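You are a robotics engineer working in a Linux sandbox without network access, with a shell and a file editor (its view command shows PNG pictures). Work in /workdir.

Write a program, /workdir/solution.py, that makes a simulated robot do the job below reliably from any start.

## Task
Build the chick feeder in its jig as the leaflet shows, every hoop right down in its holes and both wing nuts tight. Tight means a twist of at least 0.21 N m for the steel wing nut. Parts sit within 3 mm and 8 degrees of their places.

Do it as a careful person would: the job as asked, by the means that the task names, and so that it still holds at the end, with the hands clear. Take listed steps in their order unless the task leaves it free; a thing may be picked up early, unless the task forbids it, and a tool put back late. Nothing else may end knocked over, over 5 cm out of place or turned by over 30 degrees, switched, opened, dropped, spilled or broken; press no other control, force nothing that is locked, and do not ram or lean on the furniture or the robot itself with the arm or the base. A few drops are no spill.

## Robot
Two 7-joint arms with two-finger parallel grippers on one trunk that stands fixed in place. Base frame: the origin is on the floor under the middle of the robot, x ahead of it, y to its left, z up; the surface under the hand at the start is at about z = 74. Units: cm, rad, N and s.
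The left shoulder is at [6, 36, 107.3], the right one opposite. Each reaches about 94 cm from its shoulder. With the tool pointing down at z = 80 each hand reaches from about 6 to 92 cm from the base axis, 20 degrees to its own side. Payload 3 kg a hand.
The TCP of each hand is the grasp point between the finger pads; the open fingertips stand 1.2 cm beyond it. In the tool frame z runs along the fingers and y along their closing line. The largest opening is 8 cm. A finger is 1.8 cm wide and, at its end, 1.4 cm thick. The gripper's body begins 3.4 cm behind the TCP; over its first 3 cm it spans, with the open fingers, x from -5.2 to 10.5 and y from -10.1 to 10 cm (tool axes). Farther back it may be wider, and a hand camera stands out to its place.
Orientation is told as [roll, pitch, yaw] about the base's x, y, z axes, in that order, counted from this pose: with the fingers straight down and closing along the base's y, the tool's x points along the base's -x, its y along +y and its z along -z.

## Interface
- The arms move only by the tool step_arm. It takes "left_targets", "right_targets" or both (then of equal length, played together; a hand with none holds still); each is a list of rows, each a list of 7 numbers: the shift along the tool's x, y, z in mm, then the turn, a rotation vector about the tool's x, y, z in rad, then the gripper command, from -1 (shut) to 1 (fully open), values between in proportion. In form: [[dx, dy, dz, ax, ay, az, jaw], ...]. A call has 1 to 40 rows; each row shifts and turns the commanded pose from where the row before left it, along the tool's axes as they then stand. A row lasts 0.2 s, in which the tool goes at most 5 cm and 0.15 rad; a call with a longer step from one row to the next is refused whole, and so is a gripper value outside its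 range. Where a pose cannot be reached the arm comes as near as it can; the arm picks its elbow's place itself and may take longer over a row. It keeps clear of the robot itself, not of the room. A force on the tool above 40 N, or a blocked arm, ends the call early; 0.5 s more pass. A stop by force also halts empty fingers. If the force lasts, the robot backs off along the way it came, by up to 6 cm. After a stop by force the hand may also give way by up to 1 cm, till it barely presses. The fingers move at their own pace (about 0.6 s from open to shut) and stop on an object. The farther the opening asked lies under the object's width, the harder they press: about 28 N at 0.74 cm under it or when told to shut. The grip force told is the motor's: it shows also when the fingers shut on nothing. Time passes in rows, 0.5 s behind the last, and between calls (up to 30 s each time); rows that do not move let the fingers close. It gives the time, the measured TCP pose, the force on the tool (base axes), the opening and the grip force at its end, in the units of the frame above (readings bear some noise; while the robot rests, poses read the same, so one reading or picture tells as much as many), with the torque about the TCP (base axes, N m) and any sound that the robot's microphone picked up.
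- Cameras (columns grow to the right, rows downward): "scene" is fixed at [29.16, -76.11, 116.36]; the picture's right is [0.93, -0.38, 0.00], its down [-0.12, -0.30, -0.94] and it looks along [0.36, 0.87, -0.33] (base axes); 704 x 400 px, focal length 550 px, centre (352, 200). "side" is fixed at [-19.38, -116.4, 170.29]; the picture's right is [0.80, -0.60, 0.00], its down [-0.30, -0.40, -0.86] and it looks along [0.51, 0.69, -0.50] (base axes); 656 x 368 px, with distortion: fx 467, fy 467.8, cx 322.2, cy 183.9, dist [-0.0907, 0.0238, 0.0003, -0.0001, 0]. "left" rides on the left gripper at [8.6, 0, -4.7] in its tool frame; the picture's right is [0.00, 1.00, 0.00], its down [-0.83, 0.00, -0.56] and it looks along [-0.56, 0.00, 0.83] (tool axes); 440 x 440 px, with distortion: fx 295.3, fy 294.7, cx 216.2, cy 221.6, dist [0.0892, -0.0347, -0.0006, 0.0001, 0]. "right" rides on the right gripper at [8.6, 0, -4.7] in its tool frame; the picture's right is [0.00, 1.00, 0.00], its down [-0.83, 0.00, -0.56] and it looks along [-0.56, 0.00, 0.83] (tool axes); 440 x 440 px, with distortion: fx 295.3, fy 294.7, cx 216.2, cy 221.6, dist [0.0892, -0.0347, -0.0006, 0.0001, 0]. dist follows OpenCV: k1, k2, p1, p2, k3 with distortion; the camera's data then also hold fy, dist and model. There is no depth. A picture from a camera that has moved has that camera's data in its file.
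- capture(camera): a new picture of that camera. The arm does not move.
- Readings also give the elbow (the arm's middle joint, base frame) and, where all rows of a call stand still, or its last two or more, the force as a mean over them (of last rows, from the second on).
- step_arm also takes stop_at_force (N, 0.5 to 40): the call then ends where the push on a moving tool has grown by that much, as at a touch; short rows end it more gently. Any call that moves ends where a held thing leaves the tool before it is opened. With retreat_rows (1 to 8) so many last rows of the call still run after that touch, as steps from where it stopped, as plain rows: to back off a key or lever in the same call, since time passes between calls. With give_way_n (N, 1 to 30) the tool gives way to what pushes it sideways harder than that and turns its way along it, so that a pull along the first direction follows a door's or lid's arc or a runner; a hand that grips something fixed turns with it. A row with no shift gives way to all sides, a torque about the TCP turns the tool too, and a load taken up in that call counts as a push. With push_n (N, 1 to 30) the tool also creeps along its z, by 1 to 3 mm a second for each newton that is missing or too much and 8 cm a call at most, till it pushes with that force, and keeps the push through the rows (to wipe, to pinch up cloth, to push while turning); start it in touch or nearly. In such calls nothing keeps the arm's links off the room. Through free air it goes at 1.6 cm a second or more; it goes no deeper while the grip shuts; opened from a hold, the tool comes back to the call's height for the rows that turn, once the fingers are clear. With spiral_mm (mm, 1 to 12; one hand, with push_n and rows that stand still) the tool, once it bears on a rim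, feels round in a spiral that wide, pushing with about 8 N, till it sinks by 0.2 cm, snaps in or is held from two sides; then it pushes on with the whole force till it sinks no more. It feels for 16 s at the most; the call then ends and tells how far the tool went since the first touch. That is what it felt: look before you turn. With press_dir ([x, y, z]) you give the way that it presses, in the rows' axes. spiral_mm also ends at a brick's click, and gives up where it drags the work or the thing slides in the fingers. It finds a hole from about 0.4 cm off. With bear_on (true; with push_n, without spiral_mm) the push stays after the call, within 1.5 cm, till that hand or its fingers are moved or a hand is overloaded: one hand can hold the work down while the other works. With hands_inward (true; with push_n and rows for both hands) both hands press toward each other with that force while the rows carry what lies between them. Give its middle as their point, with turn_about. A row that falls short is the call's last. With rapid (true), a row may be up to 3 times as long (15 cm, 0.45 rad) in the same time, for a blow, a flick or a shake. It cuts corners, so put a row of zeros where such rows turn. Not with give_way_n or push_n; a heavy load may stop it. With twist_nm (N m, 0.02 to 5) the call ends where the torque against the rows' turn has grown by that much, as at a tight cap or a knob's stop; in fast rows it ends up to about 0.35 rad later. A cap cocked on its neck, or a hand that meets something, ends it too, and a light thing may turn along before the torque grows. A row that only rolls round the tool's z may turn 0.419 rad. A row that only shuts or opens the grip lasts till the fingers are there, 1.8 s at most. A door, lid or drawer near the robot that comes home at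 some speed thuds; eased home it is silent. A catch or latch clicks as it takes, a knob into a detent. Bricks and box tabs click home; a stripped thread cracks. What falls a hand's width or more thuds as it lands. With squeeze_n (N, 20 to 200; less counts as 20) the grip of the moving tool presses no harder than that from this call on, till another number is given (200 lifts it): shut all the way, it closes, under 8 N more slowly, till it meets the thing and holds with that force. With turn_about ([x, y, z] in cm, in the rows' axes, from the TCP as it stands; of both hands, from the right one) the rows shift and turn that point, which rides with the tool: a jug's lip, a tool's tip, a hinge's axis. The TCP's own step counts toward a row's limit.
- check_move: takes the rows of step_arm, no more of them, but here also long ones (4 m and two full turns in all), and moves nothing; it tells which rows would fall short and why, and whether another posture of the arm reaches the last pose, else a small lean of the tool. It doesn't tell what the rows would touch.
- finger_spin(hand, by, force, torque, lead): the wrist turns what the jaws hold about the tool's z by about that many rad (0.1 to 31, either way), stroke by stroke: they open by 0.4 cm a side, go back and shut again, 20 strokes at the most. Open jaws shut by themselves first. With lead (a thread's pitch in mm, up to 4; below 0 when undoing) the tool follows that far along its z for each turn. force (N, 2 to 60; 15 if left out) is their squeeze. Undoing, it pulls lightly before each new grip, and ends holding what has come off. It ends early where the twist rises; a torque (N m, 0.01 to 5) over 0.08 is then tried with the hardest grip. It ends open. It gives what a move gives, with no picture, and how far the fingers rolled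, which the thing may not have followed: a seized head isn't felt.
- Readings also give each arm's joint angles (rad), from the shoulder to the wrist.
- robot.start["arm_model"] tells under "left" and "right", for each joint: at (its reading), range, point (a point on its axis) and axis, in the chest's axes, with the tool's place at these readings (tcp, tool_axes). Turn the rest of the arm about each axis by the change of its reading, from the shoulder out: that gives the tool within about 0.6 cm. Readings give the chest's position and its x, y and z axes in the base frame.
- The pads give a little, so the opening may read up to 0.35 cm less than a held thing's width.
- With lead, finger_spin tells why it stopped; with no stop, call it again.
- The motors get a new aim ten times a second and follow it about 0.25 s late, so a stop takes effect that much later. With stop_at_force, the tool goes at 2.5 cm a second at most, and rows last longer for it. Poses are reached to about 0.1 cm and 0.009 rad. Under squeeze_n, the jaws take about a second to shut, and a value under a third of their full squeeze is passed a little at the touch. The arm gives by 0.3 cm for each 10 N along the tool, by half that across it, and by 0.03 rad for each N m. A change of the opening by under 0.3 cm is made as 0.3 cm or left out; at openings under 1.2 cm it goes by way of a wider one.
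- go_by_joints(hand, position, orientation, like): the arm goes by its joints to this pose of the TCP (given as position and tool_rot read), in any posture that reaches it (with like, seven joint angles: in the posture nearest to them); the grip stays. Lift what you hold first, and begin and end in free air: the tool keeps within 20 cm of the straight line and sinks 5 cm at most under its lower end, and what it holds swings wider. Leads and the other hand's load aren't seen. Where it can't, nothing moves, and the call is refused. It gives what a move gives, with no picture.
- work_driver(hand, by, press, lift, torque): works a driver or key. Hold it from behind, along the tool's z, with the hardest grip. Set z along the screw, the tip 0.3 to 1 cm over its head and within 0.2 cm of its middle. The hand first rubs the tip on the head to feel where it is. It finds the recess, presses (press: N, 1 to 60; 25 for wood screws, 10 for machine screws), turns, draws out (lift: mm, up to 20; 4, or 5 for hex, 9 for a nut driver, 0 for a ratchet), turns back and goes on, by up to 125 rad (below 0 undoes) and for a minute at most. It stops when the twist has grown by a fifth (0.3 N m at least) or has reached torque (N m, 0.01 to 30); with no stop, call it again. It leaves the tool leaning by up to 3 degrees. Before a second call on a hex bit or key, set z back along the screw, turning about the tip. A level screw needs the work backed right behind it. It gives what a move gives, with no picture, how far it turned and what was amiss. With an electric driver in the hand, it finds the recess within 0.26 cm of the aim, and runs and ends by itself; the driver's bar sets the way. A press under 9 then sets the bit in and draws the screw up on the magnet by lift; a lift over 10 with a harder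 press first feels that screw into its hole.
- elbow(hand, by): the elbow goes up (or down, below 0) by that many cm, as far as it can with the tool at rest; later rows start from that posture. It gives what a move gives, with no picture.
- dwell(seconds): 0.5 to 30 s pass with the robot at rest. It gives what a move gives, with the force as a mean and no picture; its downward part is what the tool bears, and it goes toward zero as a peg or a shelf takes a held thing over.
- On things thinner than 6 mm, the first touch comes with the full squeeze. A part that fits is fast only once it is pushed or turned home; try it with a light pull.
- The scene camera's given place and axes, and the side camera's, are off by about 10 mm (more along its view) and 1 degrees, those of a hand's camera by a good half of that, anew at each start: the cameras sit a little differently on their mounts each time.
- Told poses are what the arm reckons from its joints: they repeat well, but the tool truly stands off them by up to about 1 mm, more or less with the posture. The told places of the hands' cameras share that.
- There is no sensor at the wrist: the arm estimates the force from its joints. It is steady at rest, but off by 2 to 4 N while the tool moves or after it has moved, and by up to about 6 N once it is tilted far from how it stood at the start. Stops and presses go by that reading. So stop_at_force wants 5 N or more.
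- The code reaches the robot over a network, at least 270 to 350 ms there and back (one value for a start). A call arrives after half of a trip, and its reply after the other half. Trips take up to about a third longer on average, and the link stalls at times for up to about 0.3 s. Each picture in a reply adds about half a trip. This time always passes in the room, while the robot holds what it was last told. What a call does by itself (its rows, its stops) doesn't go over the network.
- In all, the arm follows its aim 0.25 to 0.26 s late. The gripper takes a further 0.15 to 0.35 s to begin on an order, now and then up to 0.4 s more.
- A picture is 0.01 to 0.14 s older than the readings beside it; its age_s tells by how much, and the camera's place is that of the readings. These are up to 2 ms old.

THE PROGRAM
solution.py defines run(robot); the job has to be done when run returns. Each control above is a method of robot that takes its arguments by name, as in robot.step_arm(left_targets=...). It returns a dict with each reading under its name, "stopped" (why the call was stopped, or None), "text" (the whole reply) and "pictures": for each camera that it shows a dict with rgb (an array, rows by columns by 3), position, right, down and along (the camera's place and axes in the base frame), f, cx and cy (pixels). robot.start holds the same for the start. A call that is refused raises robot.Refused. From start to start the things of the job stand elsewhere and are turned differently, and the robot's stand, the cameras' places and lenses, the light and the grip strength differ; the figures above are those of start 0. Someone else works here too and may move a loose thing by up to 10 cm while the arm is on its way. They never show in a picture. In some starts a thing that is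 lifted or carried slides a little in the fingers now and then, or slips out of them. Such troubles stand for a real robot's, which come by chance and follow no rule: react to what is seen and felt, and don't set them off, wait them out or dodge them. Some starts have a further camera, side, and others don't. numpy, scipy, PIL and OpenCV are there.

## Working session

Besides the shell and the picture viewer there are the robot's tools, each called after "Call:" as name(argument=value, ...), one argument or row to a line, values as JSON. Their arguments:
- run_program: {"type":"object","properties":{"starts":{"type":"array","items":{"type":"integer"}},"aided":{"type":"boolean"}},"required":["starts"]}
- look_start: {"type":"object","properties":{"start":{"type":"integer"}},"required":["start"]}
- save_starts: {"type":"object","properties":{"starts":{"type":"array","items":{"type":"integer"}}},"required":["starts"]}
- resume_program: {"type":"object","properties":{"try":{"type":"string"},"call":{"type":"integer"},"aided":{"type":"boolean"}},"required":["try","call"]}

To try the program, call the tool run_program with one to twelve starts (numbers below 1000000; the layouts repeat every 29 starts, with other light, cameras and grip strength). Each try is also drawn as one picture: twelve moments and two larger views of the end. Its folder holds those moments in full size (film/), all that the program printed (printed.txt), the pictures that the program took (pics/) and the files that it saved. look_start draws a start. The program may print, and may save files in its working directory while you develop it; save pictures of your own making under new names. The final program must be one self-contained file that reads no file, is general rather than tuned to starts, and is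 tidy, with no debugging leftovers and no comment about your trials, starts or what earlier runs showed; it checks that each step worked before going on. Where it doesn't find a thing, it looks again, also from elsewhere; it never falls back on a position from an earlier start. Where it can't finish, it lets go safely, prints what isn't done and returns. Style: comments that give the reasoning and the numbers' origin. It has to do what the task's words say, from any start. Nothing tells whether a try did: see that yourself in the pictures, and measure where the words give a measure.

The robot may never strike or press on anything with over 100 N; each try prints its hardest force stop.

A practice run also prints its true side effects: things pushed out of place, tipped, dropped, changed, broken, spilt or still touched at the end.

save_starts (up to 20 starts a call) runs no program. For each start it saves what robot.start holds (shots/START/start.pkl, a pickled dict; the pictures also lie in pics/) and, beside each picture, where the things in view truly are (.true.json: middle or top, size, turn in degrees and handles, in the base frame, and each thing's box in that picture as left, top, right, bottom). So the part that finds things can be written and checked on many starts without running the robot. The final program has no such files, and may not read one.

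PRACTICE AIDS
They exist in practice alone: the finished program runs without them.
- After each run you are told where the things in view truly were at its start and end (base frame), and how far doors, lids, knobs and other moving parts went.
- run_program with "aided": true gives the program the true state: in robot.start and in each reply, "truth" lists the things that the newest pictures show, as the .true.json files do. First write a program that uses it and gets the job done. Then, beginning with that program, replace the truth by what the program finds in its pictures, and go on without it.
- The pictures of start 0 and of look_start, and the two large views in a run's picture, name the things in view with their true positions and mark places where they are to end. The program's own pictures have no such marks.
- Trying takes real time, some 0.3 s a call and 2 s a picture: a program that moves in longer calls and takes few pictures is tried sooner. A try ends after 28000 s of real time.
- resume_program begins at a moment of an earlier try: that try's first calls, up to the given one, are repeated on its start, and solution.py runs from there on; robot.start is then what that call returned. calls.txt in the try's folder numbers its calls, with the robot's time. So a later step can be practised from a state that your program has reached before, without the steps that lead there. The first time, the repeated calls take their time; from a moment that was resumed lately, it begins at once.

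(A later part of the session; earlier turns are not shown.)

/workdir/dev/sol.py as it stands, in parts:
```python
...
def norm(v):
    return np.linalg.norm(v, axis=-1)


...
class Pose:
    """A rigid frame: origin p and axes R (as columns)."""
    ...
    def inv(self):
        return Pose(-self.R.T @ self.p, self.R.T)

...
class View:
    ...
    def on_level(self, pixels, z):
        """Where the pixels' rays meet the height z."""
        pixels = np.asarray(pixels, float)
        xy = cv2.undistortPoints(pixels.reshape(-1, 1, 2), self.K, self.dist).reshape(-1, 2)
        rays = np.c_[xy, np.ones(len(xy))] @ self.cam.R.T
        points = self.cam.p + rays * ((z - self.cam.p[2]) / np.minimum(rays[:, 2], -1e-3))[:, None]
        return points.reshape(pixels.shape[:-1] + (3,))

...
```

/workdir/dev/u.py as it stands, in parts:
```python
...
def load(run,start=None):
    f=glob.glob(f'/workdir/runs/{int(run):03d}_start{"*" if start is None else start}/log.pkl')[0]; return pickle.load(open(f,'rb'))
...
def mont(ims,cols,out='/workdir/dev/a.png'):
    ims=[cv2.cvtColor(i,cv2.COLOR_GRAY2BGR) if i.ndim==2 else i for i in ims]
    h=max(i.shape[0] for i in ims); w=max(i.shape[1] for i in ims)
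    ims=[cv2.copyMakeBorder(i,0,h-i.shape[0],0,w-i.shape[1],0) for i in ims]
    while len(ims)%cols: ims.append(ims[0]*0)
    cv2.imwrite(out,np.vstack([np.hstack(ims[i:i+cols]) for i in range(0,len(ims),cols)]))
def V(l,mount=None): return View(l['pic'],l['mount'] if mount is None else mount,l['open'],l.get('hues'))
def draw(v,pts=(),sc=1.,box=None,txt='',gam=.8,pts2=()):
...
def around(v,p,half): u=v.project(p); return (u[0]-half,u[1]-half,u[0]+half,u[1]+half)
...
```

```bash
cd /workdir && for s in 0; do echo == $s; grep -v 'hoop\|partition' runs/021_start$s/notes.txt | tail -n +10 | sed 's/stopped in row//; s/the force on the tool changed by as much as was asked; the commanded pose now l//' | cut -c1-215; done
```

```text
== 0
 107 #26 study [0.94, 0.92, 0.71, 0.45, 0.39, 0.52]
 107 #26   right [72.1 -2.3 74.9] 1
 107 #26 plan nut move right 4.6 up=False to [44.  0. 74.] 90 pitch 0 yaw 6
 127 #28 refit nut 0.91 41 moved [ 0.01 -0.02  0.02] 0.4
 134 #29 refit nut 0.91 41 moved [-0.01 -0.    0.01] 0.1
 137 #29 grip 3.0
 157 #31 study [0.94, 0.71, 0.69, 0.4, 0.33, 0.41]
 157 #31   right [44.  -0.  74.9] 1
 165 #33 study [0.53, 0.64, 0.41, 1.02, 1.0, 0.82]
 165 #33   right [ 71.7 -13.7  74.7] 0
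 165 #33 plan nut move right 4.5 up=False to [ 50. -42.  74.] 90 pitch 8 yaw 2
 181 #35 refit nut 0.95 37 moved [-0.05 -0.05  0.01] 1.6
 187 #36 refit nut 0.95 38 moved [-0.01 -0.01  0.01] 0.5
 189 #36 grip 2.98
 209 #38 study [0.53, 0.57, 0.5, 1.02, 0.87, 0.74]
 209 #38   right [ 51.  -41.7  74.6] 0
 209 #38 plan nut move right 7.2 up=True to [ 50. -42.  74.] 90 pitch 46 yaw 1
 218 #40 refit nut 0.87 98 moved [-0.01 -0.01 -0.  ] 18.7
 223 #41 refit nut 0.84 83 moved [-0.    0.02 -0.  ] 1.3
 225 #41 grip 2.88
 245 #43 study [0.93, 0.81, 0.69, 0.4, 0.41, 0.35]
 245 #43   right [ 49.8 -42.   74.9] 1
 245 #43 plan bracket right 1.2 [ 49.8 -26.4  74. ] pitch 0 yaw -73
 250 #45 refit bracket 0.87 297 moved [-0.11 -0.06 -0.04] 0.3
 256 #46 refit bracket 0.86 248 moved [ 0.02 -0.03 -0.04] 0.5
 258 #46 grip 0.17
 265 #47 trough right [-0.02 -0.02 -0.01] 0.10
 265 #47 hold bracket 0.85 [-0.07 -0.    0.11] [-0.3  0.5 -0.2]
 267 #48 trough right [-0.01  0.01  0.01] -0.07
 267 #48 hold bracket 0.85 [0.06 0.05 0.05] [ 0.3 -0.3 -0.1]
 273 #48 probe [0. 0. 0.] False 0.39 F [-0.7 -0.5  0.9]
 276 #48 home False 0.06 F [-1.3  0.5  5.4]
 281 #48 plan bracket right 1.0 [ 61.6 -34.6  74. ] pitch 0 yaw -19
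 286 #50 refit bracket 0.89 328 moved [-0.13 -0.07 -0.04] 0.2
 293 #51 refit bracket 0.82 275 moved [ 0.01 -0.01 -0.02] 0.1
 295 #51 grip 0.17
 299 #52 trough right [ 0.03 -0.    0.01] -0.11
 299 #52 hold bracket 0.85 [-0.01  0.21 -0.1 ] [ 1.4 -0.  -0.4]
 301 #53 trough right [-0.03 -0.    0.  ] 0.05
 301 #53 hold bracket 0.88 [ 0.05 -0.07 -0.09] [ 0.4 -0.3 -0.1]
 306 #53 probe [0. 0. 0.] False 0.43 F [-0.6 -0.3  0.7]
 309 #53 home False -0.22 F [-0.9 -0.8  3.4]
 321 #55 study [0.93, 0.71, 0.7, 0.34, 0.38, 0.37]
 321 #55   right [44.   0.  74.9] 1
 332 #57 refit nut 0.80 117 moved [0.09 0.05 0.01] 0.3
 338 #58 refit nut 0.84 92 moved [ 0.02  0.   -0.02] 0.1
 341 #58 grip 2.98
 348 #59 trough left [-0.03 -0.   -0.1 ] -0.02
 348 #59 hold nut 0.87 [-0.    0.07 -0.04] [ 2.7 -0.1  0. ]
 350 #60 trough left [-0.01  0.01  0.02] -0.02
 350 #60 hold nut 0.89 [ 0.01 -0.24 -0.03] [-3.3 -0.3  0.1]
 355 #60 STOP  9 (left hand): i [64.02 14.9  78.93] F[-2.5 -3.3  1.5]
 355 #60 probe [0. 0. 0.] True 0.09 F [-2.5 -3.3  1.5]
 356 #61 trough left [-0.02  0.03  0.  ] -0.02
 356 #61 hold nut 0.85 [-0.    0.07  0.05] [ 2.5 -0.1  0. ]
 362 #61 STOP  9 (left hand): i [64.03 15.   78.91] F[-3.  -2.2  0.7]
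 362 #61 probe [0. 0. 0.] True 0.05 F [-3.  -2.2  0.7]
 364 #62 trough left [ 0.02  0.03 -0.  ] 0.00
 364 #62 hold nut 0.89 [ 0.   -0.08 -0.05] [-0.7 -0.1  0. ]
 370 #62 STOP  9 (left hand): i [64.08 15.14 78.9 ] F[-2.9 -2.6 -0.1]
 370 #62 probe [0.09 0.   0.  ] True 0.12 F [-2.9 -2.6 -0.1]
 372 #63 trough left [-0.    0.01 -0.02] -0.01
 372 #63 hold nut 0.91 [ 0.    0.04 -0.02] [ 1.3 -0.1  0. ]
 376 #63 STOP  9 (left hand): i [63.94 15.07 78.89] F[-1.7 -1.7  1.1]
 376 #63 probe [0.045 0.078 0.   ] True 0.12 F [-1.7 -1.7  1.1]
 378 #64 trough left [-0.01  0.02  0.01] -0.01
 378 #64 hold nut 0.90 [-0.01 -0.13 -0.01] [-2.5 -0.   0. ]
 383 #64 STOP  9 (left hand): i [63.96 15.04 78.91] F[-3.3 -1.9 -1. ]
 383 #64 probe [-0.045  0.078  0.   ] True 0.14 F [-3.3 -1.9 -1. ]
 384 #65 trough left [ 0.01  0.01 -0.01] 0.01
 384 #65 hold nut 0.89 [ 0.02 -0.08  0.  ] [-0.6 -0.2  0.1]
 392 #65 STOP  9 (left hand): i [64.05 15.1  78.93] F[-2.8 -0.9  0.6]
 392 #65 probe [-0.09  0.    0.  ] True 0.12 F [-2.8 -0.9  0.6]
 394 #66 trough left [-0.    0.01  0.  ] 0.00
 394 #66 hold nut 0.87 [-0.01  0.11 -0.01] [ 5.7 -0.1 -0.1]
 398 #66 STOP  9 (left hand): i [64.18 15.25 78.88] F[-3.3 -2.   0.4]
 398 #66 probe [-0.045 -0.078  0.   ] True 0.14 F [-3.3 -2.   0.4]
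 400 #67 trough left [-0.01 -0.   -0.  ] -0.04
 400 #67 hold nut 0.86 [0.01 0.04 0.  ] [-0.3 -0.1  0.1]
 407 #67 STOP  9 (left hand): i [64.17 15.26 78.87] F[-2.  -1.4  0.3]
 407 #67 probe [ 0.045 -0.078  0.   ] True 0.14 F [-2.  -1.4  0.3]
 408 #68 trough left [ 0.01 -0.01  0.01] -0.02
 408 #68 hold nut 0.88 [ 0.01 -0.02 -0.01] [-0.5 -0.1  0.1]
 413 #68 STOP  9 (left hand): i [64.05 15.37 78.88] F[-3.3 -0.8 -0.3]
 413 #68 probe [0.18 0.   0.  ] True 0.16 F [-3.3 -0.8 -0.3]
 415 #69 trough left [-0.01  0.    0.01] -0.04
 415 #69 hold nut 0.87 [ 0.02 -0.02  0.02] [-0.  -0.1  0.1]
 420 #69 STOP  9 (left hand): i [63.96 15.43 78.89] F[-2.3 -2.5  1.2]
 420 #69 probe [0.127 0.127 0.   ] True 0.14 F [-2.3 -2.5  1.2]
 422 #70 trough left [0.   0.01 0.01] 0.10
 422 #70 hold nut 0.90 [ 0.    0.19 -0.01] [ 5.4  0.1 -0.2]
 426 #70 STOP  9 (left hand): i [63.88 15.21 78.85] F[-0.6 -1.8  0.6]
 426 #70 probe [0.   0.18 0.  ] True 0.16 F [-0.6 -1.8  0.6]
 428 #71 trough left [-0. -0. -0.] -0.03
 428 #71 hold nut 0.92 [ 0.01  0.04 -0.01] [ 0.4  0.1 -0. ]
 433 #71 STOP  9 (left hand): i [63.95 15.13 78.84] F[-2.5 -1.1  1.3]
 433 #71 probe [-0.127  0.127  0.   ] True 0.17 F [-2.5 -1.1  1.3]
 435 #72 trough left [-0.02 -0.   -0.02] -0.01
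 435 #72 hold nut 0.91 [-0.02  0.03 -0.01] [-0.   0.1 -0.1]
 442 #72 probe [-0.18  0.    0.  ] False 0.40 F [-2.3 -2.4 -1.3]
 445 #72 STOP  6 (left hand): i [63.96 14.97 78.18] F[-0.7 -1.   2.4]
 445 #72 home True 0.13 F [-0.7 -1.   2.4]
 464 #73 trough left [ 0.  0. -0.] 0.14
 473 #74 stroke 0 turned 0 0->-45 w 2.98 2.98 M 0.06 -0.05 -0.01 F [-2.4 -1.3  0.9] [-1.9 -2.2  1.8] [-2.1 -2.   1. ] False [([63.9, 14.7, 77.3], 138.0, 0)]
 484 #75 stroke 1 turned 45 45->-45 w 1.3 1.3 M 0.01 0.06 0.05 F [-3.3 -2.3  1.7] [-2.  -2.  -0.3] [-1.7 -1.8 -0.5] False [([64.0, 14.7, 77.2], 48.0, 0)]
 495 #76 stroke 2 turned 135 45->-45 w 2.98 2.98 M 0.27 0.01 0.02 F [-3.  -0.9 -0.1] [-1.7 -2.9  1.5] [-0.7 -2.1  0.6] False [([64.1, 14.7, 77.2], -42.0, 0)]
 506 #77 stroke 3 turned 225 45->-45 w 1.3 1.3 M 0.07 -0.08 -0.07 F [-1.6 -1.7 -0.3] [-2.9 -0.8  0.7] [-1.  -1.4 -0.7] False [([64.1, 14.7, 77.2], -131.0, 0)]
 517 #78 stroke 4 turned 315 45->-45 w 2.93 2.93 M 0.00 0.06 0.04 F [-1.9 -1.   0.7] [-3.9 -2.3  0.7] [-0.7 -1.1 -0.7] False [([64.1, 14.7, 77.2], 139.0, 0)]
 528 #79 stroke 5 turned 405 45->-45 w 1.3 1.3 M -0.01 0.13 0.10 F [-2.6 -2.8 -0.2] [-5.9 -1.6  2.5] [-1.8 -0.8  1. ] False [([64.1, 14.7, 77.1], 50.0, 0)]
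 539 #80 stroke 6 turned 495 45->-45 w 2.95 2.95 M 0.11 0.05 0.02 F [-2.8 -3.7 -1.2] [-6.5 -2.2  0.2] [-2.2 -0.5 -0.6] False [([64.1, 14.7, 77.1], -40.0, 0)]
 550 #81 stroke 7 turned 585 45->-45 w 1.27 1.27 M 0.12 0.12 0.07 F [-4.  -2.4  0.5] [-5.3 -3.   0.5] [-1.9 -2.3 -0.2] False [([64.1, 14.7, 77.1], -127.0, 0)]
 561 #82 stroke 8 turned 675 45->-45 w 2.95 2.95 M 0.16 0.05 0.02 F [-5.6 -0.6 -0.8] [-6.3  0.3  0.5] [-1.3 -0.3 -0.7] False [([64.1, 14.7, 77.1], 143.0, 0)]
 572 #83 stroke 9 turned 765 45->-45 w 1.27 1.22 M -0.06 0.07 0.06 F [-3.7 -1.6  1.5] [-8.4 -2.5  4.4] [-2.  -2.3  0. ] False [([64.1, 14.7, 77.0], 63.0, 0)]
 583 #84 stroke 10 turned 855 45->-45 w 2.88 2.88 M 0.03 0.12 0.15 F [-5.2 -3.9  0.6] [-6.6 -1.2  1. ] [-1.8  0.2 -0.5] False [([64.1, 14.7, 77.0], -25.0, 0)]
 594 #85 stroke 11 turned 945 45->-45 w 1.25 1.22 M 0.04 0.07 0.05 F [-3.6 -1.8  1.1] [-4.5 -4.2  2.2] [-0.7 -0.9  0.2] False [([64.1, 14.7, 77.0], -115.0, 0)]
 605 #86 stroke 12 turned 1035 45->-45 w 2.86 1.25 M 0.07 0.09 0.09 F [-4.4 -2.  -0.3] [-7.  -5.9  0.4] [-1.9 -2.6  0. ] False [([64.1, 14.7, 77.0], -154.0, 0)]
 616 #87 stroke 13 turned 1125 45->-45 w 2.88 2.88 M 0.13 0.18 0.16 F [-3.  -0.4  0.5] [-7.7 -2.2  0.7] [-3.4 -1.1 -1. ] False [([64.1, 14.7, 77.0], 116.0, 0)]
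 627 #88 stroke 14 turned 1215 45->-45 w 1.25 1.25 M 0.08 0.01 0.04 F [-2.4 -2.7  0.4] [-8.3 -5.7  1.3] [-2.1 -2.5 -1.7] False [([64.1, 14.7, 76.9], 26.0, 0)]
 638 #89 stroke 15 turned 1305 45->-45 w 2.88 2.88 M 0.04 -0.03 -0.07 F [-2.8 -2.5  0.4] [-6.4 -5.5  1.9] [-1.8 -4.4 -0.1] False [([64.1, 14.7, 76.9], -65.0, 0)]
 649 #90 stroke 16 turned 1395 45->-45 w 1.22 1.22 M 0.05 0.02 0.05 F [-2.8 -2.1  0.2] [-6.2 -2.3 -0.4] [-1.  -1.8 -2.8] False [([64.1, 14.7, 76.9], -153.0, 0)]
 660 #91 stroke 17 turned 1485 45->-45 w 2.88 2.88 M 0.14 0.01 -0.01 F [-3.  -1.5  1.4] [-6.9 -2.5  1.2] [-2.3 -1.9 -0.2] False [([64.1, 14.7, 76.9], 116.0, 0)]
 671 #92 stroke 18 turned 1575 45->-45 w 1.25 1.25 M 0.21 0.20 0.20 F [-5.8 -3.7  1.9] [-9.3 -4.9  3.2] [-3.1 -2.4  0.6] False [([64.1, 14.7, 76.8], 26.0, 0)]
 682 #93 stroke 19 turned 1665 45->-45 w 2.88 2.88 M 0.13 0.04 0.07 F [-4.7 -4.6  0.2] [-6.8 -1.9  0.6] [-2.3 -0.8 -1.1] False [([64.1, 14.7, 76.8], -64.0, 0)]
 694 #94 stroke 20 turned 1755 45->-45 w 1.22 1.22 M 0.27 -0.16 -0.15 F [-4.1 -4.6 -0.8] [-6.9 -4.6  2.3] [-0.8 -2.9 -0.4] False [([64.1, 14.7, 76.8], -153.0, 0)]
 704 #95 stroke 21 turned 1845 45->-45 w 2.88 2.88 M 0.15 0.00 -0.03 F [-5.6 -3.3  0.3] [-8.7 -3.4  2.1] [-2.2 -2.3 -0.2] False [([64.1, 14.7, 76.8], 117.0, 0)]
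 716 #96 stroke 22 turned 1934 45->-45 w 1.22 1.22 M 0.14 0.37 0.35 F [-2.1 -2.8 -0.5] [-6.7 -0.9  0.7] [-2.  -0.2 -1.1] False [([64.1, 14.7, 76.7], 27.0, 0)]
 727 #97 stroke 23 turned 2025 45->-45 w 2.88 2.88 M 0.17 0.08 0.11 F [-4.2 -2.6 -1.8] [-7.9 -2.3 -0.1] [-2.7 -2.2 -0.9] False [([64.1, 14.7, 76.7], -64.0, 0)]
 738 #98 stroke 24 turned 2115 45->-45 w 1.22 1.22 M 0.22 0.03 0.03 F [-5.2 -3.8 -0.7] [-8.1 -3.5  2.4] [-2.3 -2.6  0.4] False [([64.1, 14.7, 76.7], -153.0, 0)]
 750 #99 stroke 25 turned 2204 45->-45 w 2.9 2.9 M 0.02 0.07 -0.09 F [-2.8 -2.6  0.3] [-5.8 -1.4 -1. ] [-2.  -2.6 -1.2] False [([64.1, 14.7, 76.7], 151.0, 0)]
 757 #99 STOP  4 (left hand): the torque grew by the amount asked; the commanded pose is now the measured one [64.17 14.6  77.48] F[-4.6 -3.5 -0.4]
 759 #100 stroke 26 turned 2294 45->29 w 1.2 1.25 M 0.06 0.50 0.24 F [-5.9 -2.8  1.5] [-4.6 -3.5 -0.4] [-4.  -2.3  0. ] True [([64.1, 14.7, 76.7], 142.0, 0)]
 765 #100 STOP  6 (left hand): the torque grew by the amount asked; the commanded pose is now the measured one [64.07 14.63 77.51] F[-1.7 -1.6  0.9]
 767 #101 stroke 27 turned 2311 45->16 w 1.27 1.27 M 0.13 0.57 0.07 F [-1.6  0.   0.5] [-1.7 -1.6  0.9] [-2.7 -1.7  0.6] True [([64.1, 14.6, 76.7], 130.0, 0)]
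 776 #103 study [0.94, 0.76, 0.72, 0.43, 0.37, 0.38]
 776 #103   right [ 49.8 -42.   74.9] 1
 782 #105 refit nut 0.73 117 moved [-0.01 -0.02 -0.03] 0.2
 788 #106 refit nut 0.75 80 moved [ 0.01  0.   -0.  ] 0.0
 791 #106 grip 2.98
 797 #107 trough right [-0.07 -0.02 -0.04] 0.12
 797 #107 hold nut 0.76 [-0.02 -0.11 -0.01] [ 4.3  0.1 -0. ]
 798 #108 trough right [-0.02 -0.03  0.  ] 0.05
 798 #108 hold nut 0.78 [-0.02 -0.11 -0.05] [ 0.4  0.1 -0.1]
 803 #108 probe [0. 0. 0.] False 0.19 F [-1.5  0.1  6.6]
 805 #109 trough right [-0.01 -0.02 -0.01] 0.10
 805 #109 hold nut 0.80 [-0.   -0.06  0.  ] [-0.2  0.1 -0. ]
 810 #109 STOP  9 (right hand):  [ 63.91 -19.33  78.83] F[1.4 2.  1.7]
 810 #109 probe [0. 0. 0.] True 0.15 F [1.4 2.  1.7]
 811 #110 trough right [-0.03 -0.02  0.02] 0.02
 811 #110 hold nut 0.83 [ 0.01 -0.06 -0.01] [ 0.2 -0.   0. ]
 816 #110 STOP  9 (right hand):  [ 63.83 -19.25  78.83] F[-1.4  1.2  1.6]
 816 #110 probe [0.09 0.   0.  ] True 0.18 F [-1.4  1.2  1.6]
 818 #111 trough right [-0.   -0.   -0.02] -0.00
 818 #111 hold nut 0.80 [ 0.01 -0.04 -0.01] [0.5 0.1 0. ]
 826 #111 STOP  9 (right hand):  [ 63.84 -19.34  78.8 ] F[-0.1  0.7  0.8]
 826 #111 probe [0.045 0.078 0.   ] True 0.20 F [-0.1  0.7  0.8]
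 827 #112 trough right [ 0.   -0.01 -0.02] 0.01
 827 #112 hold nut 0.84 [-0.   -0.08 -0.02] [-0.8  0.1 -0. ]
 832 #112 probe [-0.045  0.078  0.   ] False 0.21 F [-1.7 -0.5  5.2]
 834 #112 STOP  4 (right hand):  [ 63.82 -19.49  78.79] F[-0.8 -0.5  1.4]
 834 #112 home True 0.73 F [-0.8 -0.5  1.4]
 835 #113 trough right [-0.01 -0.03  0.01] 0.03
 835 #113 hold nut 0.84 [-0.   -0.14  0.03] [-2.  0. -0.]
 840 #113 STOP  9 (right hand):  [ 63.86 -19.68  78.79] F[-1.5 -0.5  2.1]
 840 #113 probe [-0.09  0.    0.  ] True 0.23 F [-1.5 -0.5  2.1]
 842 #113 STOP  4 (right hand):  [ 63.86 -19.68  78.76] F[-0.7 -0.2  1.3]
 842 #113 home True 0.69 F [-0.7 -0.2  1.3]
 843 #114 trough right [ 0.01 -0.03  0.02] 0.02
 843 #114 hold nut 0.85 [ 0.  -0.1  0.1] [-8.8  0.  -0.1]
 848 #114 STOP  8 (right hand):  [ 63.96 -19.44  78.92] F[-1.9  1.4  2.6]
 848 #114 probe [-0.045 -0.078  0.   ] True 0.15 F [-1.9  1.4  2.6]
 850 #115 trough right [ 0.03 -0.   -0.02] -0.01
 850 #115 hold nut 0.76 [-0.03  0.06  0.01] [-0.2  0.2 -0.1]
 854 #115 probe [ 0.045 -0.078  0.   ] False 0.16 F [-1.8 -0.6  8.1]
 856 #116 trough right [-0.  0.  0.] -0.04
 856 #116 hold nut 0.73 [-0.    0.04  0.  ] [ 0.3  0.1 -0. ]
 861 #116 STOP  9 (right hand):  [ 63.91 -19.16  78.86] F[-1.1  1.9  2.1]
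 861 #116 probe [0.18 0.   0.  ] True 0.18 F [-1.1  1.9  2.1]
 863 #117 trough right [ 0.   -0.02  0.  ] -0.05
 863 #117 hold nut 0.74 [ 0.    0.03 -0.  ] [0.8 0.1 0. ]
 869 #117 STOP  9 (right hand):  [ 63.76 -19.14  78.87] F[-1.1 -0.6  1.4]
 869 #117 probe [0.127 0.127 0.   ] True 0.17 F [-1.1 -0.6  1.4]
 870 #118 trough right [ 0.   -0.02 -0.02] -0.03
 870 #118 hold nut 0.79 [ 0.02 -0.04 -0.01] [-0.9 -0.1  0. ]
 875 #118 STOP  9 (right hand):  [ 63.74 -19.27  78.87] F[-0.6  1.1  2.6]
 875 #118 probe [0.   0.18 0.  ] True 0.17 F [-0.6  1.1  2.6]
 877 #119 trough right [ 0.02 -0.05  0.02] -0.01
 877 #119 hold nut 0.77 [-0.   -0.07  0.  ] [-0.9  0.  -0. ]
 882 #119 STOP  9 (right hand):  [ 63.74 -19.63  78.81] F[-1.2 -0.4  0.7]
 882 #119 probe [-0.127  0.127  0.   ] True 0.26 F [-1.2 -0.4  0.7]
 884 #119 STOP  7 (right hand):  [ 63.88 -19.59  77.93] F[-3.2 -4.   0.2]
 884 #119 home True -0.19 F [-3.2 -4.   0.2]
 905 #120 trough right [ 0.12  0.   -0.02] 0.12
 914 #121 stroke 0 turned 0 0->-45 w 0.48 0.53 M -0.06 -0.05 -0.07 F [0.4 0.1 2.1] [-4.9  1.8  2.9] [-0.2  0.4  2.1] False [([62.6, -20.6, 76.6], -152.0, 17)]
 924 #122 stroke 1 turned 45 45->-45 w 0.5 0.53 M -0.02 0.00 0.02 F [-0.8  2.3  1.8] [-2.6  4.   1.1] [0.  2.8 0.6] False [([63.9, -20.6, 76.6], 172.0, 19)]
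 935 #123 stroke 2 turned 135 45->-45 w 0.5 0.53 M 0.00 -0.05 -0.03 F [-0.5  3.9 -0.7] [-0.2  0.9  0.3] [-0.3  2.   0. ] False [([64.6, -20.7, 76.7], 160.0, 27)]
 946 #124 stroke 3 turned 225 45->-45 w 0.5 0.53 M -0.04 0.05 0.03 F [0.3 1.9 0.2] [0.9 0.  0.1] [ 0.4 -0.3  0.1] False [([64.6, -20.6, 76.7], 112.0, 22)]
 957 #125 stroke 4 turned 315 45->-45 w 0.5 0.53 M -0.08 0.00 -0.04 F [0.  2.3 2.2] [0.2 1.9 0.2] [-0.7  1.2 -0.4] False [([64.4, -20.5, 76.7], 143.0, 16)]
 972 #126 stroke 5 turned 405 45->-45 w 0.74 0.53 M -0.07 -0.08 -0.07 F [-0.3  1.6 -0.5] [ 0.2  1.6 -0.2] [0.5 1.4 0. ] False [([63.6, -20.5, 76.7], 74.0, 6)]
 982 #127 stroke 6 turned 495 45->-45 w 0.5 0.53 M -0.02 -0.05 -0.10 F [-0.1  1.2  1.2] [-0.3  2.8 -1. ] [-0.2  2.6 -1. ] False [([63.7, -20.2, 76.7], 105.0, 0)]
 998 #128 stroke 7 turned 585 45->-45 w 0.77 0.74 M -0.02 0.00 -0.01 F [ 0.2  0.2 -0.9] [-0.9  6.7  3.3] [0.8 3.  0.7] False [([63.0, -19.0, 76.7], 44.0, 0)]
1013 #129 stroke 8 turned 675 45->-45 w 1.56 0.74 M -0.11 -0.14 -0.19 F [-3.9 -2.9 -2.3] [-2.7  2.7  0.1] [-0.7  1.8  0.7] False [([63.0, -19.0, 76.7], 47.0, 0)]
1028 #130 stroke 9 turned 765 45->-45 w 1.54 0.74 M -0.01 -0.13 -0.17 F [-5.1 -3.3 -1.2] [-4.4  1.1  0.2] [-1.7  1.1  0. ] False [([62.8, -19.1, 76.7], 46.0, 0)]
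1040 #131 stroke 10 turned 855 45->-45 w 0.65 0.53 M -0.13 -0.09 -0.13 F [ 2.4 -1.4 -0.2] [-0.9  2.   0.2] [-0.6  2.6  0.2] False []
1051 #132 stroke 11 turned 945 45->-45 w 0.53 0.53 M -0.02 -0.09 -0.08 F [-0.5  1.1 -0.1] [-0.3  0.1 -0.5] [-0.3  0.9 -0.3] False []
1062 #133 stroke 12 turned 1035 45->-45 w 0.53 0.53 M -0.18 -0.04 -0.01 F [-0.4  3.   0. ] [0.3 0.8 3.1] [-0.2  1.8 -0.2] False []
1073 #134 stroke 13 turned 1125 45->-45 w 0.53 0.53 M -0.10 -0.18 -0.18 F [-1.2  2.5  1.2] [-1.   1.5 -1.3] [-0.7  1.7 -1.2] False []
1084 #135 stroke 14 turned 1215 45->-45 w 0.53 0.53 M -0.04 -0.07 -0.07 F [1.7 1.6 2.5] [-1.2  1.4  0.2] [ 0.6  2.6 -2.1] False []
1095 #136 stroke 15 turned 1305 45->-45 w 0.53 0.53 M 0.01 -0.07 -0.08 F [-0.1  3.3  1.1] [-1.9  1.1  0.1] [-1.8  1.7  0. ] False []
1105 #137 stroke 16 turned 1395 45->-45 w 0.53 0.53 M -0.05 -0.08 -0.02 F [1.  1.9 0.6] [-1.7 -0.8  6. ] [-0.1 -0.1  1.4] False []
1116 #138 stroke 17 turned 1485 45->-45 w 0.53 0.53 M 0.08 -0.04 -0.08 F [0.9 3.3 1.1] [-0.8 -0.1 -1. ] [ 0.   0.8 -1.5] False []
1127 #139 stroke 18 turned 1575 45->-45 w 0.53 0.53 M -0.04 -0.10 -0.06 F [-0.8  2.8  0.8] [-0.7 -1.1  0. ] [-1.2  0.7 -1.1] False []
1138 #140 stroke 19 turned 1665 45->-45 w 0.53 0.53 M -0.03 0.04 0.08 F [0.5 2.8 0.3] [ 0.   1.1 -0.1] [ 0.9  0.7 -0.1] False []
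1149 #141 stroke 20 turned 1755 45->-45 w 0.53 0.53 M -0.05 -0.13 -0.10 F [1.4 2.1 0. ] [-1.9  1.5 -0.4] [-1.3  2.  -0.5] False []
1160 #142 stroke 21 turned 1845 45->-45 w 0.53 0.53 M -0.04 -0.12 -0.11 F [ 0.4  3.7 -2.2] [-1.9  2.1 -0.4] [-0.9  2.1 -0.3] False []
1171 #143 stroke 22 turned 1935 45->-45 w 0.53 0.53 M 0.03 -0.11 -0.07 F [0.5 1.9 1.5] [-1.8  0.6  0.4] [-1.3  1.2  0.5] False []
1182 #144 stroke 23 turned 2024 45->-45 w 0.53 0.53 M 0.04 -0.16 -0.15 F [0.6 4.7 1. ] [ 0.5  1.6 -1.6] [ 0.7  0.6 -1.1] False []
1192 #145 stroke 24 turned 2115 45->-45 w 0.53 0.53 M -0.01 -0.05 -0.03 F [-0.9  1.3  0. ] [-0.6 -0.3  0.2] [-0.2  0.9  0.3] False []
1203 #146 stroke 25 turned 2205 45->-45 w 0.53 0.53 M -0.09 -0.07 -0.02 F [-1.8  2.2  0.1] [-0.4 -1.   0.4] [0.2 0.5 0.5] False []
1214 #147 stroke 26 turned 2294 45->-45 w 0.53 0.53 M 0.04 -0.06 -0.05 F [-2.1  0.9  1.2] [-1.   1.2 -1.4] [-0.5  0.9 -1.4] False []
1225 #148 stroke 27 turned 2384 45->-45 w 0.53 0.53 M 0.05 -0.14 -0.11 F [ 1.1  3.6 -1.2] [-0.8 -0.4  0. ] [-0.7  0.4  0.1] False []
1236 #149 stroke 28 turned 2474 45->-45 w 0.53 0.53 M -0.06 -0.06 -0.02 F [-0.4  3.  -0.7] [ 0.2 -1.4 -1.7] [-0.1 -0.8 -1.7] False []
1247 #150 stroke 29 turned 2564 45->-45 w 0.53 0.53 M -0.03 0.02 0.06 F [-1.1  0.6 -0.3] [ 1.2  0.6 -1. ] [ 1.9  0.5 -0.9] False []
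1257 #151 stroke 30 turned 2654 45->-45 w 0.53 0.53 M 0.08 -0.10 -0.06 F [ 0.4  3.1 -0.7] [-0.9  2.4 -0.3] [ 0.4  2.2 -0.2] False []
1268 #152 stroke 31 turned 2744 45->-45 w 0.53 0.53 M -0.03 -0.06 -0.05 F [-1.6  3.8  1. ] [-1.   2.  -1.3] [-0.4  1.5 -1.2] False []
```

```bash
cd /workdir && cat > dev/n.sh <<'E'
#!/bin/bash
# n.sh run start [grep -v pattern]
grep -v "${3:-^$}" /workdir/runs/$(printf %03d $1)*_start$2/notes.txt | sed 's/stopped in row//; s/the force on the tool changed by as much as was asked; the commanded pose now l//; s/the torque grew by the amount asked; the commanded pose is now the measured one/TQ/' | cut -c1-${W:-170}
E
chmod +x dev/n.sh; for s in 1 5; do echo == $s; dev/n.sh 21 $s 'hoop\|partition' | tail -n +10 | head -42; done; echo == 20;  dev/n.sh 21 20 'hoop\|partition\|stroke [0-9] \|stroke 1[0-9]\|trough\|bracket' | tail -n +7
```

```text
== 1
 105 #26 study [0.61, 0.52, 0.66, 1.01, 1.0, 0.73]
 105 #26   right [ 67.3 -11.4  74.7] 0
 105 #26 plan nut move right 6.0 up=False to [ 38. -14.  74.] 180 pitch 0 yaw -10
 131 #28 refit nut 0.82 49 moved [ 0.01 -0.04 -0.02] 0.7
 136 #29 refit nut 0.82 49 moved [ 0.01  0.   -0.01] 0.1
 138 #29 grip 1.73
 157 #31 study [0.59, 0.55, 0.6, 0.96, 0.95, 0.72]
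 157 #31   right [ 37.4 -12.6  74.6] 0
 157 #31 plan nut move right 6.6 up=True to [ 38. -14.  74.] 90 pitch 46 yaw 41
 164 #33 refit nut 0.92 104 moved [-0.01 -0.03 -0.01] 0.7
 168 #34 refit nut 0.86 94 moved [ 0.01 -0.01 -0.  ] 9.7
 171 #34 grip 2.92
 201 #36 study [0.96, 0.74, 0.7, 0.35, 0.39, 0.33]
 201 #36   right [ 37.8 -14.1  74.9] 1
 209 #38 study [0.54, 0.52, 0.52, 1.02, 0.88, 0.82]
 209 #38   right [ 71.4 -22.1  74.7] 0
 209 #38 plan nut move right 4.6 up=False to [ 38. -28.  74.] 180 pitch 8 yaw 194
 229 #40 refit nut 0.89 90 moved [ 0.01  0.   -0.  ] 0.4
 234 #41 refit nut 0.91 86 moved [-0.01 -0.03 -0.04] 0.4
 236 #41 grip 1.86
 258 #43 study [0.48, 0.48, 0.48, 1.03, 1.01, 0.99]
 258 #43   right [ 37.7 -27.1  74.6] 0
 258 #43 plan nut move right 6.9 up=True to [ 38. -28.  74.] 90 pitch 46 yaw 91
 270 #45 refit nut 0.94 105 moved [-0.02 -0.   -0.01] 16.1
 275 #46 refit nut 0.89 97 moved [ 0.01 -0.01 -0.01] 1.4
 277 #46 grip 1.22
 279 #46 MISHAP the nut was not between the jaws
 292 #50 study [0.66, 0.59, 0.61, 0.72, 0.65, 0.61]
 292 #50   right [ 38.9 -30.9  74.6] 0
 292 #50 MISHAP the nut is not where it seemed to be
 385 #79 study [0.36, 0.26, 0.27, 0.25, 0.26, 0.26]
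 385 #79   left [94.8 12.1 75. ] 1
 385 #79 MISHAP the nut is not where it seemed to be
 394 #81   left None None
 394 #81 MISHAP the nut is not where it seemed to be
 401 #84 study [0.38, 0.36, 0.41, 0.3, 0.31, 0.38]
 401 #84   left [89.8 12.4 75. ] 1
 401 #84 MISHAP the nut is not where it seemed to be
 499 #113 study [0.35, 0.39, 0.36, 0.34, 0.29, 0.26]
 499 #113   right [ 89.9 -28.4  75. ] 1
 499 #113 MISHAP the nut is not where it seemed to be
 507 #116 study [0.25, 0.27, 0.26, 0.26, 0.27, 0.26]
== 5
 104 #26 study [0.51, 0.48, 0.52, 1.0, 0.97, 0.88]
 104 #26   right [ 72.8 -16.3  74.8] 0
 104 #26 plan nut move right 3.4 up=False to [38. 21. 74.] 90 pitch 0 yaw 136
 124 #28 refit nut 0.91 107 moved [ 0.03 -0.07 -0.01] 0.6
 129 #29 refit nut 0.88 72 moved [-0.01 -0.   -0.02] 0.2
 132 #29 grip 2.98
 139 #29 STOP  20 (right hand): the held thing left the tool; the commanded pose is now the measured one [39.77 20.65 84.82] F[0.6 0.7 0.2]
 139 #29 MISHAP the nut slipped out of the jaws
 155 #33 study [0.55, 0.54, 0.45, 0.73, 0.63, 0.68]
 155 #33   left [44.6 15.8 74.7] 0
 155 #33 MISHAP the nut is not where it seemed to be
== 20
 103 #26 study [0.46, 0.42, 0.42, 0.99, 0.97, 0.82]
 103 #26   right [72.  -5.4 74.7] 0
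 103 #26 plan nut move right 9.0 up=False to [44.  7. 74.] -135 pitch 8 yaw 4
 126 #28 refit nut 0.87 71 moved [ 0.03  0.03 -0.05] 2.0
 131 #29 refit nut 0.87 71 moved [ 0.02  0.02 -0.03] 1.0
 133 #29 grip 2.93
 153 #31 study [0.52, 0.48, 0.57, 0.9, 0.81, 0.67]
 153 #31   right [43.4  7.8 74.6] 0
 153 #31 plan nut move right 7.3 up=True to [44.  7. 74.] 90 pitch 46 yaw 134
 161 #33 refit nut 0.91 107 moved [ 0.05  0.03 -0.01] 16.7
 168 #34 refit nut 0.83 88 moved [ 0.02  0.02 -0.01] 2.6
 170 #34 grip 0.26
 173 #34 MISHAP the nut was not between the jaws
 191 #38 study [0.92, 0.89, 0.58, 0.42, 0.34, 0.33]
 191 #38   left [44.8  6.4 74.7] 1
 199 #40 study [0.52, 0.47, 0.43, 1.02, 0.95, 0.89]
 199 #40   right [ 73.3 -16.8  74.7] 0
 199 #40 plan nut move right 3.7 up=False to [ 58. -42.  74.] 90 pitch 0 yaw -1
 213 #42 refit nut 0.89 120 moved [-0.04 -0.01 -0.03] 0.2
 218 #43 refit nut 0.83 52 moved [ 0.02 -0.   -0.02] 0.8
 221 #43 grip 2.96
 248 #45 study [0.61, 0.53, 0.48, 0.73, 0.92, 0.57]
 248 #45   right [ 58.8 -42.2  74.6] 0
 248 #45 plan nut move right 6.9 up=True to [ 44. -42.  74.] 90 pitch 46 yaw 0
 257 #47 refit nut 0.88 107 moved [ 0.01  0.05 -0.  ] 17.4
 262 #48 refit nut 0.80 91 moved [-0.01 -0.05  0.  ] 5.2
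 264 #48 grip 0.26
 268 #48 MISHAP the nut was not between the jaws
 279 #52 study [1.0, 0.78, 0.72, 0.35, 0.37, 0.37]
 279 #52   right [ 56.8 -42.4  74.9] 1
 295 #55 grip 0.17
 313 #57 probe [0. 0. 0.] False 0.52 F [1.7 1.7 1.8]
 316 #57 home False -0.06 F [0.7 0.5 5.4]
 336 #60 grip 0.17
 348 #62 probe [0. 0. 0.] False 0.42 F [-0.2  0.2  2.5]
 351 #62 home False -0.15 F [-0.4  0.7  1.6]
 362 #64 study [0.9, 0.87, 0.66, 0.33, 0.34, 0.35]
 362 #64   right [44.8  6.2 74.9] 1
 379 #66 refit nut 0.79 120 moved [ 0.08  0.13 -0.09] 0.2
 384 #67 refit nut 0.80 96 moved [ 0.03  0.04 -0.04] 0.1
 387 #67 grip 2.99
 396 #68 hold nut 0.87 [-0.02 -0.01 -0.04] [ 3.   0.2 -0.1]
 398 #69 hold nut 0.88 [-0.01  0.06  0.01] [ 3.6  0.2 -0.1]
 405 #69 probe [0. 0. 0.] False 0.47 F [0.7 1.3 1.1]
 407 #69 STOP  5 (left hand): i [63.87 19.87 77.87] F[-1.3  1.7  2.3]
 407 #69 home True -0.02 F [-1.3  1.7  2.3]
 647 #91 stroke 20 turned 1755 45->-45 w 1.25 1.25 M 0.04 0.00 0.03 F [-1.   2.4 -0.9] [-1.7  2.4 -1.1] [ 0.3  1.6 -1.3] False [([64.1, 19.6, 76.8], -154.0, 0)]
 658 #92 stroke 21 turned 1845 45->-45 w 2.87 2.87 M -0.03 0.06 0.00 F [ 1.1  0.3 -0.6] [-1.   2.2 -0.2] [ 0.   1.5 -0.6] False [([64.1, 19.6, 76.8], 114.0, 0)]
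 669 #93 stroke 22 turned 1935 45->-45 w 1.25 1.25 M 0.03 -0.05 0.00 F [ 1.3  1.7 -0.7] [-0.9  2.  -0.7] [-1.   1.5 -1.3] False [([64.1, 19.7, 76.7], 26.0, 0)]
 679 #94 stroke 23 turned 2025 45->-45 w 2.9 2.87 M 0.07 -0.01 -0.06 F [1.3 0.4 0.2] [-4.9  0.8  2.4] [ 0.1 -0.4 -0.4] False [([64.1, 19.6, 76.7], -64.0, 0)]
 692 #95 stroke 24 turned 2115 45->-45 w 1.25 1.25 M 0.07 -0.04 0.06 F [ 0.6  0.4 -1.1] [-3.7  1.7 -0.6] [-0.8  1.8 -2.2] False [([64.1, 19.6, 76.7], -154.0, 0)]
 703 #96 stroke 25 turned 2205 45->-45 w 2.9 2.9 M -0.04 0.11 0.04 F [1.5 1.9 0.4] [-1.3  1.3 -0.3] [1.4 1.4 0.2] False [([64.1, 19.7, 76.7], 153.0, 0)]
 711 #96 STOP  4 (left hand): TQ [64.06 19.6  77.45] F[1.3 0.8 0.4]
 712 #97 stroke 26 turned 2295 45->28 w 1.22 1.28 M -0.11 0.27 0.09 F [-0.1  1.8 -0.8] [1.3 0.8 0.4] [-1.  -0.1  0.3] True [([64.0, 19.6, 76.7], 143.0, 0)]
 718 #97 STOP  5 (left hand): TQ [63.92 19.56 77.4 ] F[ 1.7  1.5 -0.4]
 719 #98 stroke 27 turned 2312 45->27 w 1.28 1.22 M -0.15 -0.12 -0.16 F [0.2 1.4 0.4] [ 1.7  1.5 -0.4] [ 0.9  0.9 -0.7] True [([63.9, 19.5, 76.7], 138.0, 0)]
 725 #98 STOP  6 (left hand): TQ [63.94 19.57 77.39] F[ 2.5  1.3 -0.1]
 727 #99 stroke 28 turned 2330 45->15 w 1.28 1.28 M 0.00 0.16 -0.12 F [ 0.3  1.4 -2. ] [ 2.5  1.3 -0.1] [ 0.3  2.  -0.9] True [([64.0, 19.5, 76.7], 130.0, 0)]
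 733 #99 STOP  7 (left hand): TQ [63.99 19.62 77.38] F[-0.4  2.8 -1.2]
 734 #100 stroke 29 turned 2360 45->14 w 1.28 1.25 M -0.06 0.25 -0.03 F [ 0.8  0.5 -1.6] [-0.4  2.8 -1.2] [ 0.2  0.5 -1. ] True [([64.0, 19.5, 76.7], 128.0, 0)]
 740 #100 STOP  7 (left hand): TQ [63.92 19.53 77.44] F[ 1.2  5.5 -1.8]
 742 #101 stroke 30 turned 2391 45->13 w 1.28 1.28 M -0.10 0.21 -0.05 F [1.7 2.3 0. ] [ 1.2  5.5 -1.8] [-0.7  1.7 -1.6] True [([63.9, 19.5, 76.7], 127.0, 0)]
 753 #102 stroke 31 turned 2423 45->-46 w 1.28 1.74 M 0.14 -0.02 -0.14 F [-0.8  2.2 -0.1] [ -5.7 -12.4   8.6] [-8.2 11.6  3.3] False [([64.1, 19.5, 76.7], 129.0, 0)]
 765 #104 study [0.99, 0.8, 0.73, 0.37, 0.37, 0.37]
 765 #104   right [ 56.8 -42.4  74.9] 1
 774 #106 refit nut 0.86 117 moved [ 0.05  0.06 -0.04] 1.4
 779 #107 refit nut 0.91 89 moved [ 0.    0.01 -0.01] 0.1
 782 #107 grip 2.99
 787 #108 hold nut 0.84 [0.01 0.01 0.06] [ 6.1  0.  -0. ]
 789 #109 hold nut 0.86 [-0.03 -0.11 -0.01] [ 0.   0.2 -0.1]
 794 #109 probe [0. 0. 0.] False 0.39 F [1.4 2.4 1.7]
 796 #109 STOP  5 (right hand):  [ 63.94 -13.93  77.88] F[3.8 2.3 2. ]
 796 #109 home True -0.05 F [3.8 2.3 2. ]
1030 #131 stroke 20 turned 1755 45->-45 w 2.87 1.22 M 0.08 -0.04 -0.13 F [3.4 2.6 1.2] [7.6 2.9 2.2] [0.7 1.9 2.3] False [([63.9, -13.7, 76.8], -153.0, 0)]
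1041 #132 stroke 21 turned 1845 45->-45 w 2.9 2.9 M -0.04 -0.05 -0.09 F [1.7 2.1 0.2] [5.2 2.6 0.1] [-0.2  2.7  0.1] False [([63.9, -13.7, 76.8], 116.0, 0)]
1052 #133 stroke 22 turned 1935 45->-45 w 1.25 1.22 M 0.07 -0.13 -0.16 F [1.6 4.6 0.4] [6.  2.4 0.6] [ 0.8 -0.3  1.1] False [([63.9, -13.7, 76.7], 27.0, 0)]
1063 #134 stroke 23 turned 2025 45->-45 w 2.9 2.87 M -0.18 -0.11 -0.13 F [ 1.2 -1.1  1.4] [3.1 0.2 0.4] [1.9 0.2 0.4] False [([63.9, -13.6, 76.7], -65.0, 0)]
1074 #135 stroke 24 turned 2115 45->-46 w 1.25 1.22 M -0.09 -0.12 0.05 F [-0.1  0.4  1.1] [ 5.7  1.7 -0.5] [1.2 1.2 0.6] False [([63.9, -13.6, 76.7], -154.0, 0)]
1085 #136 stroke 25 turned 2206 44->-45 w 2.9 2.87 M -0.02 0.06 -0.07 F [ 0.5 -0.5  0.9] [2.8 0.  0.1] [1.5 0.6 0.9] False [([63.9, -13.7, 76.7], 156.0, 0)]
1096 #136 STOP  15 (right hand): the held thing left the tool; the commanded pose is now the measured one [ 64.47 -12.92  78.12] F[ 2.7  5.3 -0.8]
1098 #137 stroke 26 turned 2295 45->-44 w 1.25 0.0 M 0.15 -0.08 -0.07 F [0.8 0.6 1.2] [ 2.7  5.3 -0.8] [ 0.4  1.2 -0.5] True [([63.9, -13.6, 76.7], 144.0, 0)]
1105 #137 STOP  5 (right hand): TQ [ 63.72 -13.5   77.47] F[1.4 1.9 1.4]
1107 #138 stroke 27 turned 2384 45->23 w 1.28 1.36 M -0.11 0.49 0.02 F [3.6 2.9 0.9] [1.4 1.9 1.4] [1.9 2.  0.9] True [([63.9, -13.6, 76.7], 140.0, 0)]
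```

```bash
cd /workdir/dev; cat > t.py <<'E'
from sv import *
ims=[]
for s,idx in ((1,(42,43,45,46,49,50)),(5,(32,33)),(20,(30,31,33,34))):
    L=load(21,s)
    for i in idx:
        v=V(L[i]); c=v.on_level(v.K[:2,2]+[0,40],74.7)
        T=min([t for t in L[i]['truth'] if 'nut' in t['name']],key=lambda t:norm(np.array(t['centre'])-c))
        ims.append(draw(v,(),3,around(v,T['centre'],60),txt=f"{s} {i} {T['centre'][2]} y{T['yaw']} t{T['tilt']} {T['foot_top_z']}"))
mont(ims,4)
L=load(21,0)
for i in [58]+list(range(59,73))+[106]+list(range(107,121)):
    l=L[i]; P=Pose(l['p'],l['R']); T=sorted([t for t in l['truth'] if 'nut' in t['name']],key=lambda t:norm(np.array(t['centre'])-P.p))
    est=l['hold'] and Pose(*l['hold'][1:])
    print(i,T and (P.inv()(T[0]['centre']).round(2),T[0]['tilt'],T[0]['centre']),est and (est(Z).round(2),round(np.degrees(np.arccos((P@est).R[2,2])),1)))
E
python3 t.py
```

```text
58 (array([0.3 , 0.04, 0.64]), 0, [44.0, 0.1, 75.0]) None
59 (array([0.33, 0.04, 0.68]), 0, [64.0, 14.8, 79.6]) (array([0.23, 0.  , 0.81]), np.float64(0.1))
60 (array([0.34, 0.04, 0.62]), 2, [64.1, 14.7, 79.1]) (array([ 0.26, -0.01,  0.84]), np.float64(0.1))
61 (array([ 0.23, -0.03,  0.73]), 1, [64.0, 14.9, 78.9]) (array([0.12, 0.  , 0.95]), np.float64(0.1))
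62 (array([ 0.26, -0.03,  0.72]), 2, [64.0, 14.9, 78.9]) (array([ 0.13, -0.  ,  0.89]), np.float64(0.3))
63 (array([0.32, 0.04, 0.72]), 1, [64.1, 15.1, 78.9]) (array([ 0.09, -0.  ,  0.97]), np.float64(0.3))
64 (array([ 0.32, -0.04,  0.67]), 3, [63.9, 15.0, 79.0]) (array([ 0.12, -0.  ,  0.98]), np.float64(0.2))
65 (array([ 0.3 , -0.02,  0.72]), 1, [63.9, 15.0, 78.9]) (array([ 0.05, -0.01,  1.03]), np.float64(0.2))
66 (array([ 0.27, -0.04,  0.65]), 2, [64.0, 15.1, 79.0]) (array([-0.02,  0.  ,  1.06]), np.float64(0.4))
67 (array([0.27, 0.06, 0.72]), 5, [64.2, 15.1, 78.9]) (array([ 0.  , -0.01,  1.07]), np.float64(0.1))
68 (array([ 0.3 , -0.04,  0.67]), 5, [64.1, 15.2, 79.0]) (array([0.04, 0.  , 1.04]), np.float64(0.3))
69 (array([ 0.29, -0.  ,  0.64]), 5, [64.0, 15.3, 79.0]) (array([0.04, 0.01, 1.06]), np.float64(0.2))
70 (array([ 0.34, -0.  ,  0.69]), 4, [63.9, 15.3, 78.9]) (array([0.01, 0.02, 1.06]), np.float64(0.3))
71 (array([0.25, 0.03, 0.69]), 10, [63.8, 15.0, 79.0]) (array([0.09, 0.02, 1.02]), np.float64(0.1))
72 (array([0.24, 0.02, 0.67]), 10, [63.9, 14.9, 79.0]) (array([0.13, 0.03, 1.01]), np.float64(0.3))
106 (array([-0.03,  0.08,  0.76]), 0, [50.0, -42.0, 75.0]) None
107 (array([ 0.01, -0.12,  0.77]), 1, [63.9, -18.4, 79.7]) (array([0.15, 0.  , 0.81]), np.float64(0.2))
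108 (array([ 0.1 , -0.08,  0.73]), 4, [63.9, -18.7, 79.2]) (array([-0.  , -0.02,  0.9 ]), np.float64(0.1))
109 (array([ 0.1 , -0.03,  0.72]), 5, [63.9, -18.9, 79.0]) (array([-0.08, -0.04,  1.  ]), np.float64(0.1))
110 (array([ 0.09, -0.1 ,  0.76]), 5, [64.0, -19.0, 78.9]) (array([-0.13, -0.04,  1.02]), np.float64(0.2))
111 (array([ 0.05, -0.05,  0.75]), 5, [63.9, -18.9, 79.0]) (array([-0.17, -0.03,  1.06]), np.float64(0.3))
112 (array([ 0.08, -0.  ,  0.78]), 6, [63.8, -19.0, 78.9]) (array([-0.21, -0.02,  1.1 ]), np.float64(0.4))
113 (array([ 0.06, -0.04,  0.71]), 6, [63.8, -19.2, 79.0]) (array([-0.26, -0.02,  1.15]), np.float64(0.2))
114 (array([ 0.03, -0.02,  0.73]), 7, [63.9, -19.4, 79.1]) (array([-0.36, -0.02,  1.17]), np.float64(0.1))
115 (array([ 0.02, -0.13,  0.73]), 2, [64.1, -19.2, 79.0]) (array([-0.36, -0.01,  1.07]), np.float64(0.1))
116 (array([ 0.05, -0.08,  0.75]), 2, [64.1, -19.1, 79.0]) (array([-0.31, -0.04,  1.04]), np.float64(0.2))
117 (array([ 0.03, -0.1 ,  0.78]), 1, [64.0, -18.9, 79.0]) (array([-0.27, -0.04,  1.03]), np.float64(0.2))
118 (array([ 0.09, -0.04,  0.72]), 1, [63.8, -19.0, 79.0]) (array([-0.25, -0.04,  1.03]), np.float64(0.3))
119 (array([ 0.04, -0.09,  0.77]), 2, [63.8, -19.1, 79.0]) (array([-0.27, -0.02,  1.05]), np.float64(0.3))
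120 (array([2.46, 0.01, 3.63]), 0, [63.9, -19.5, 76.7]) None
```

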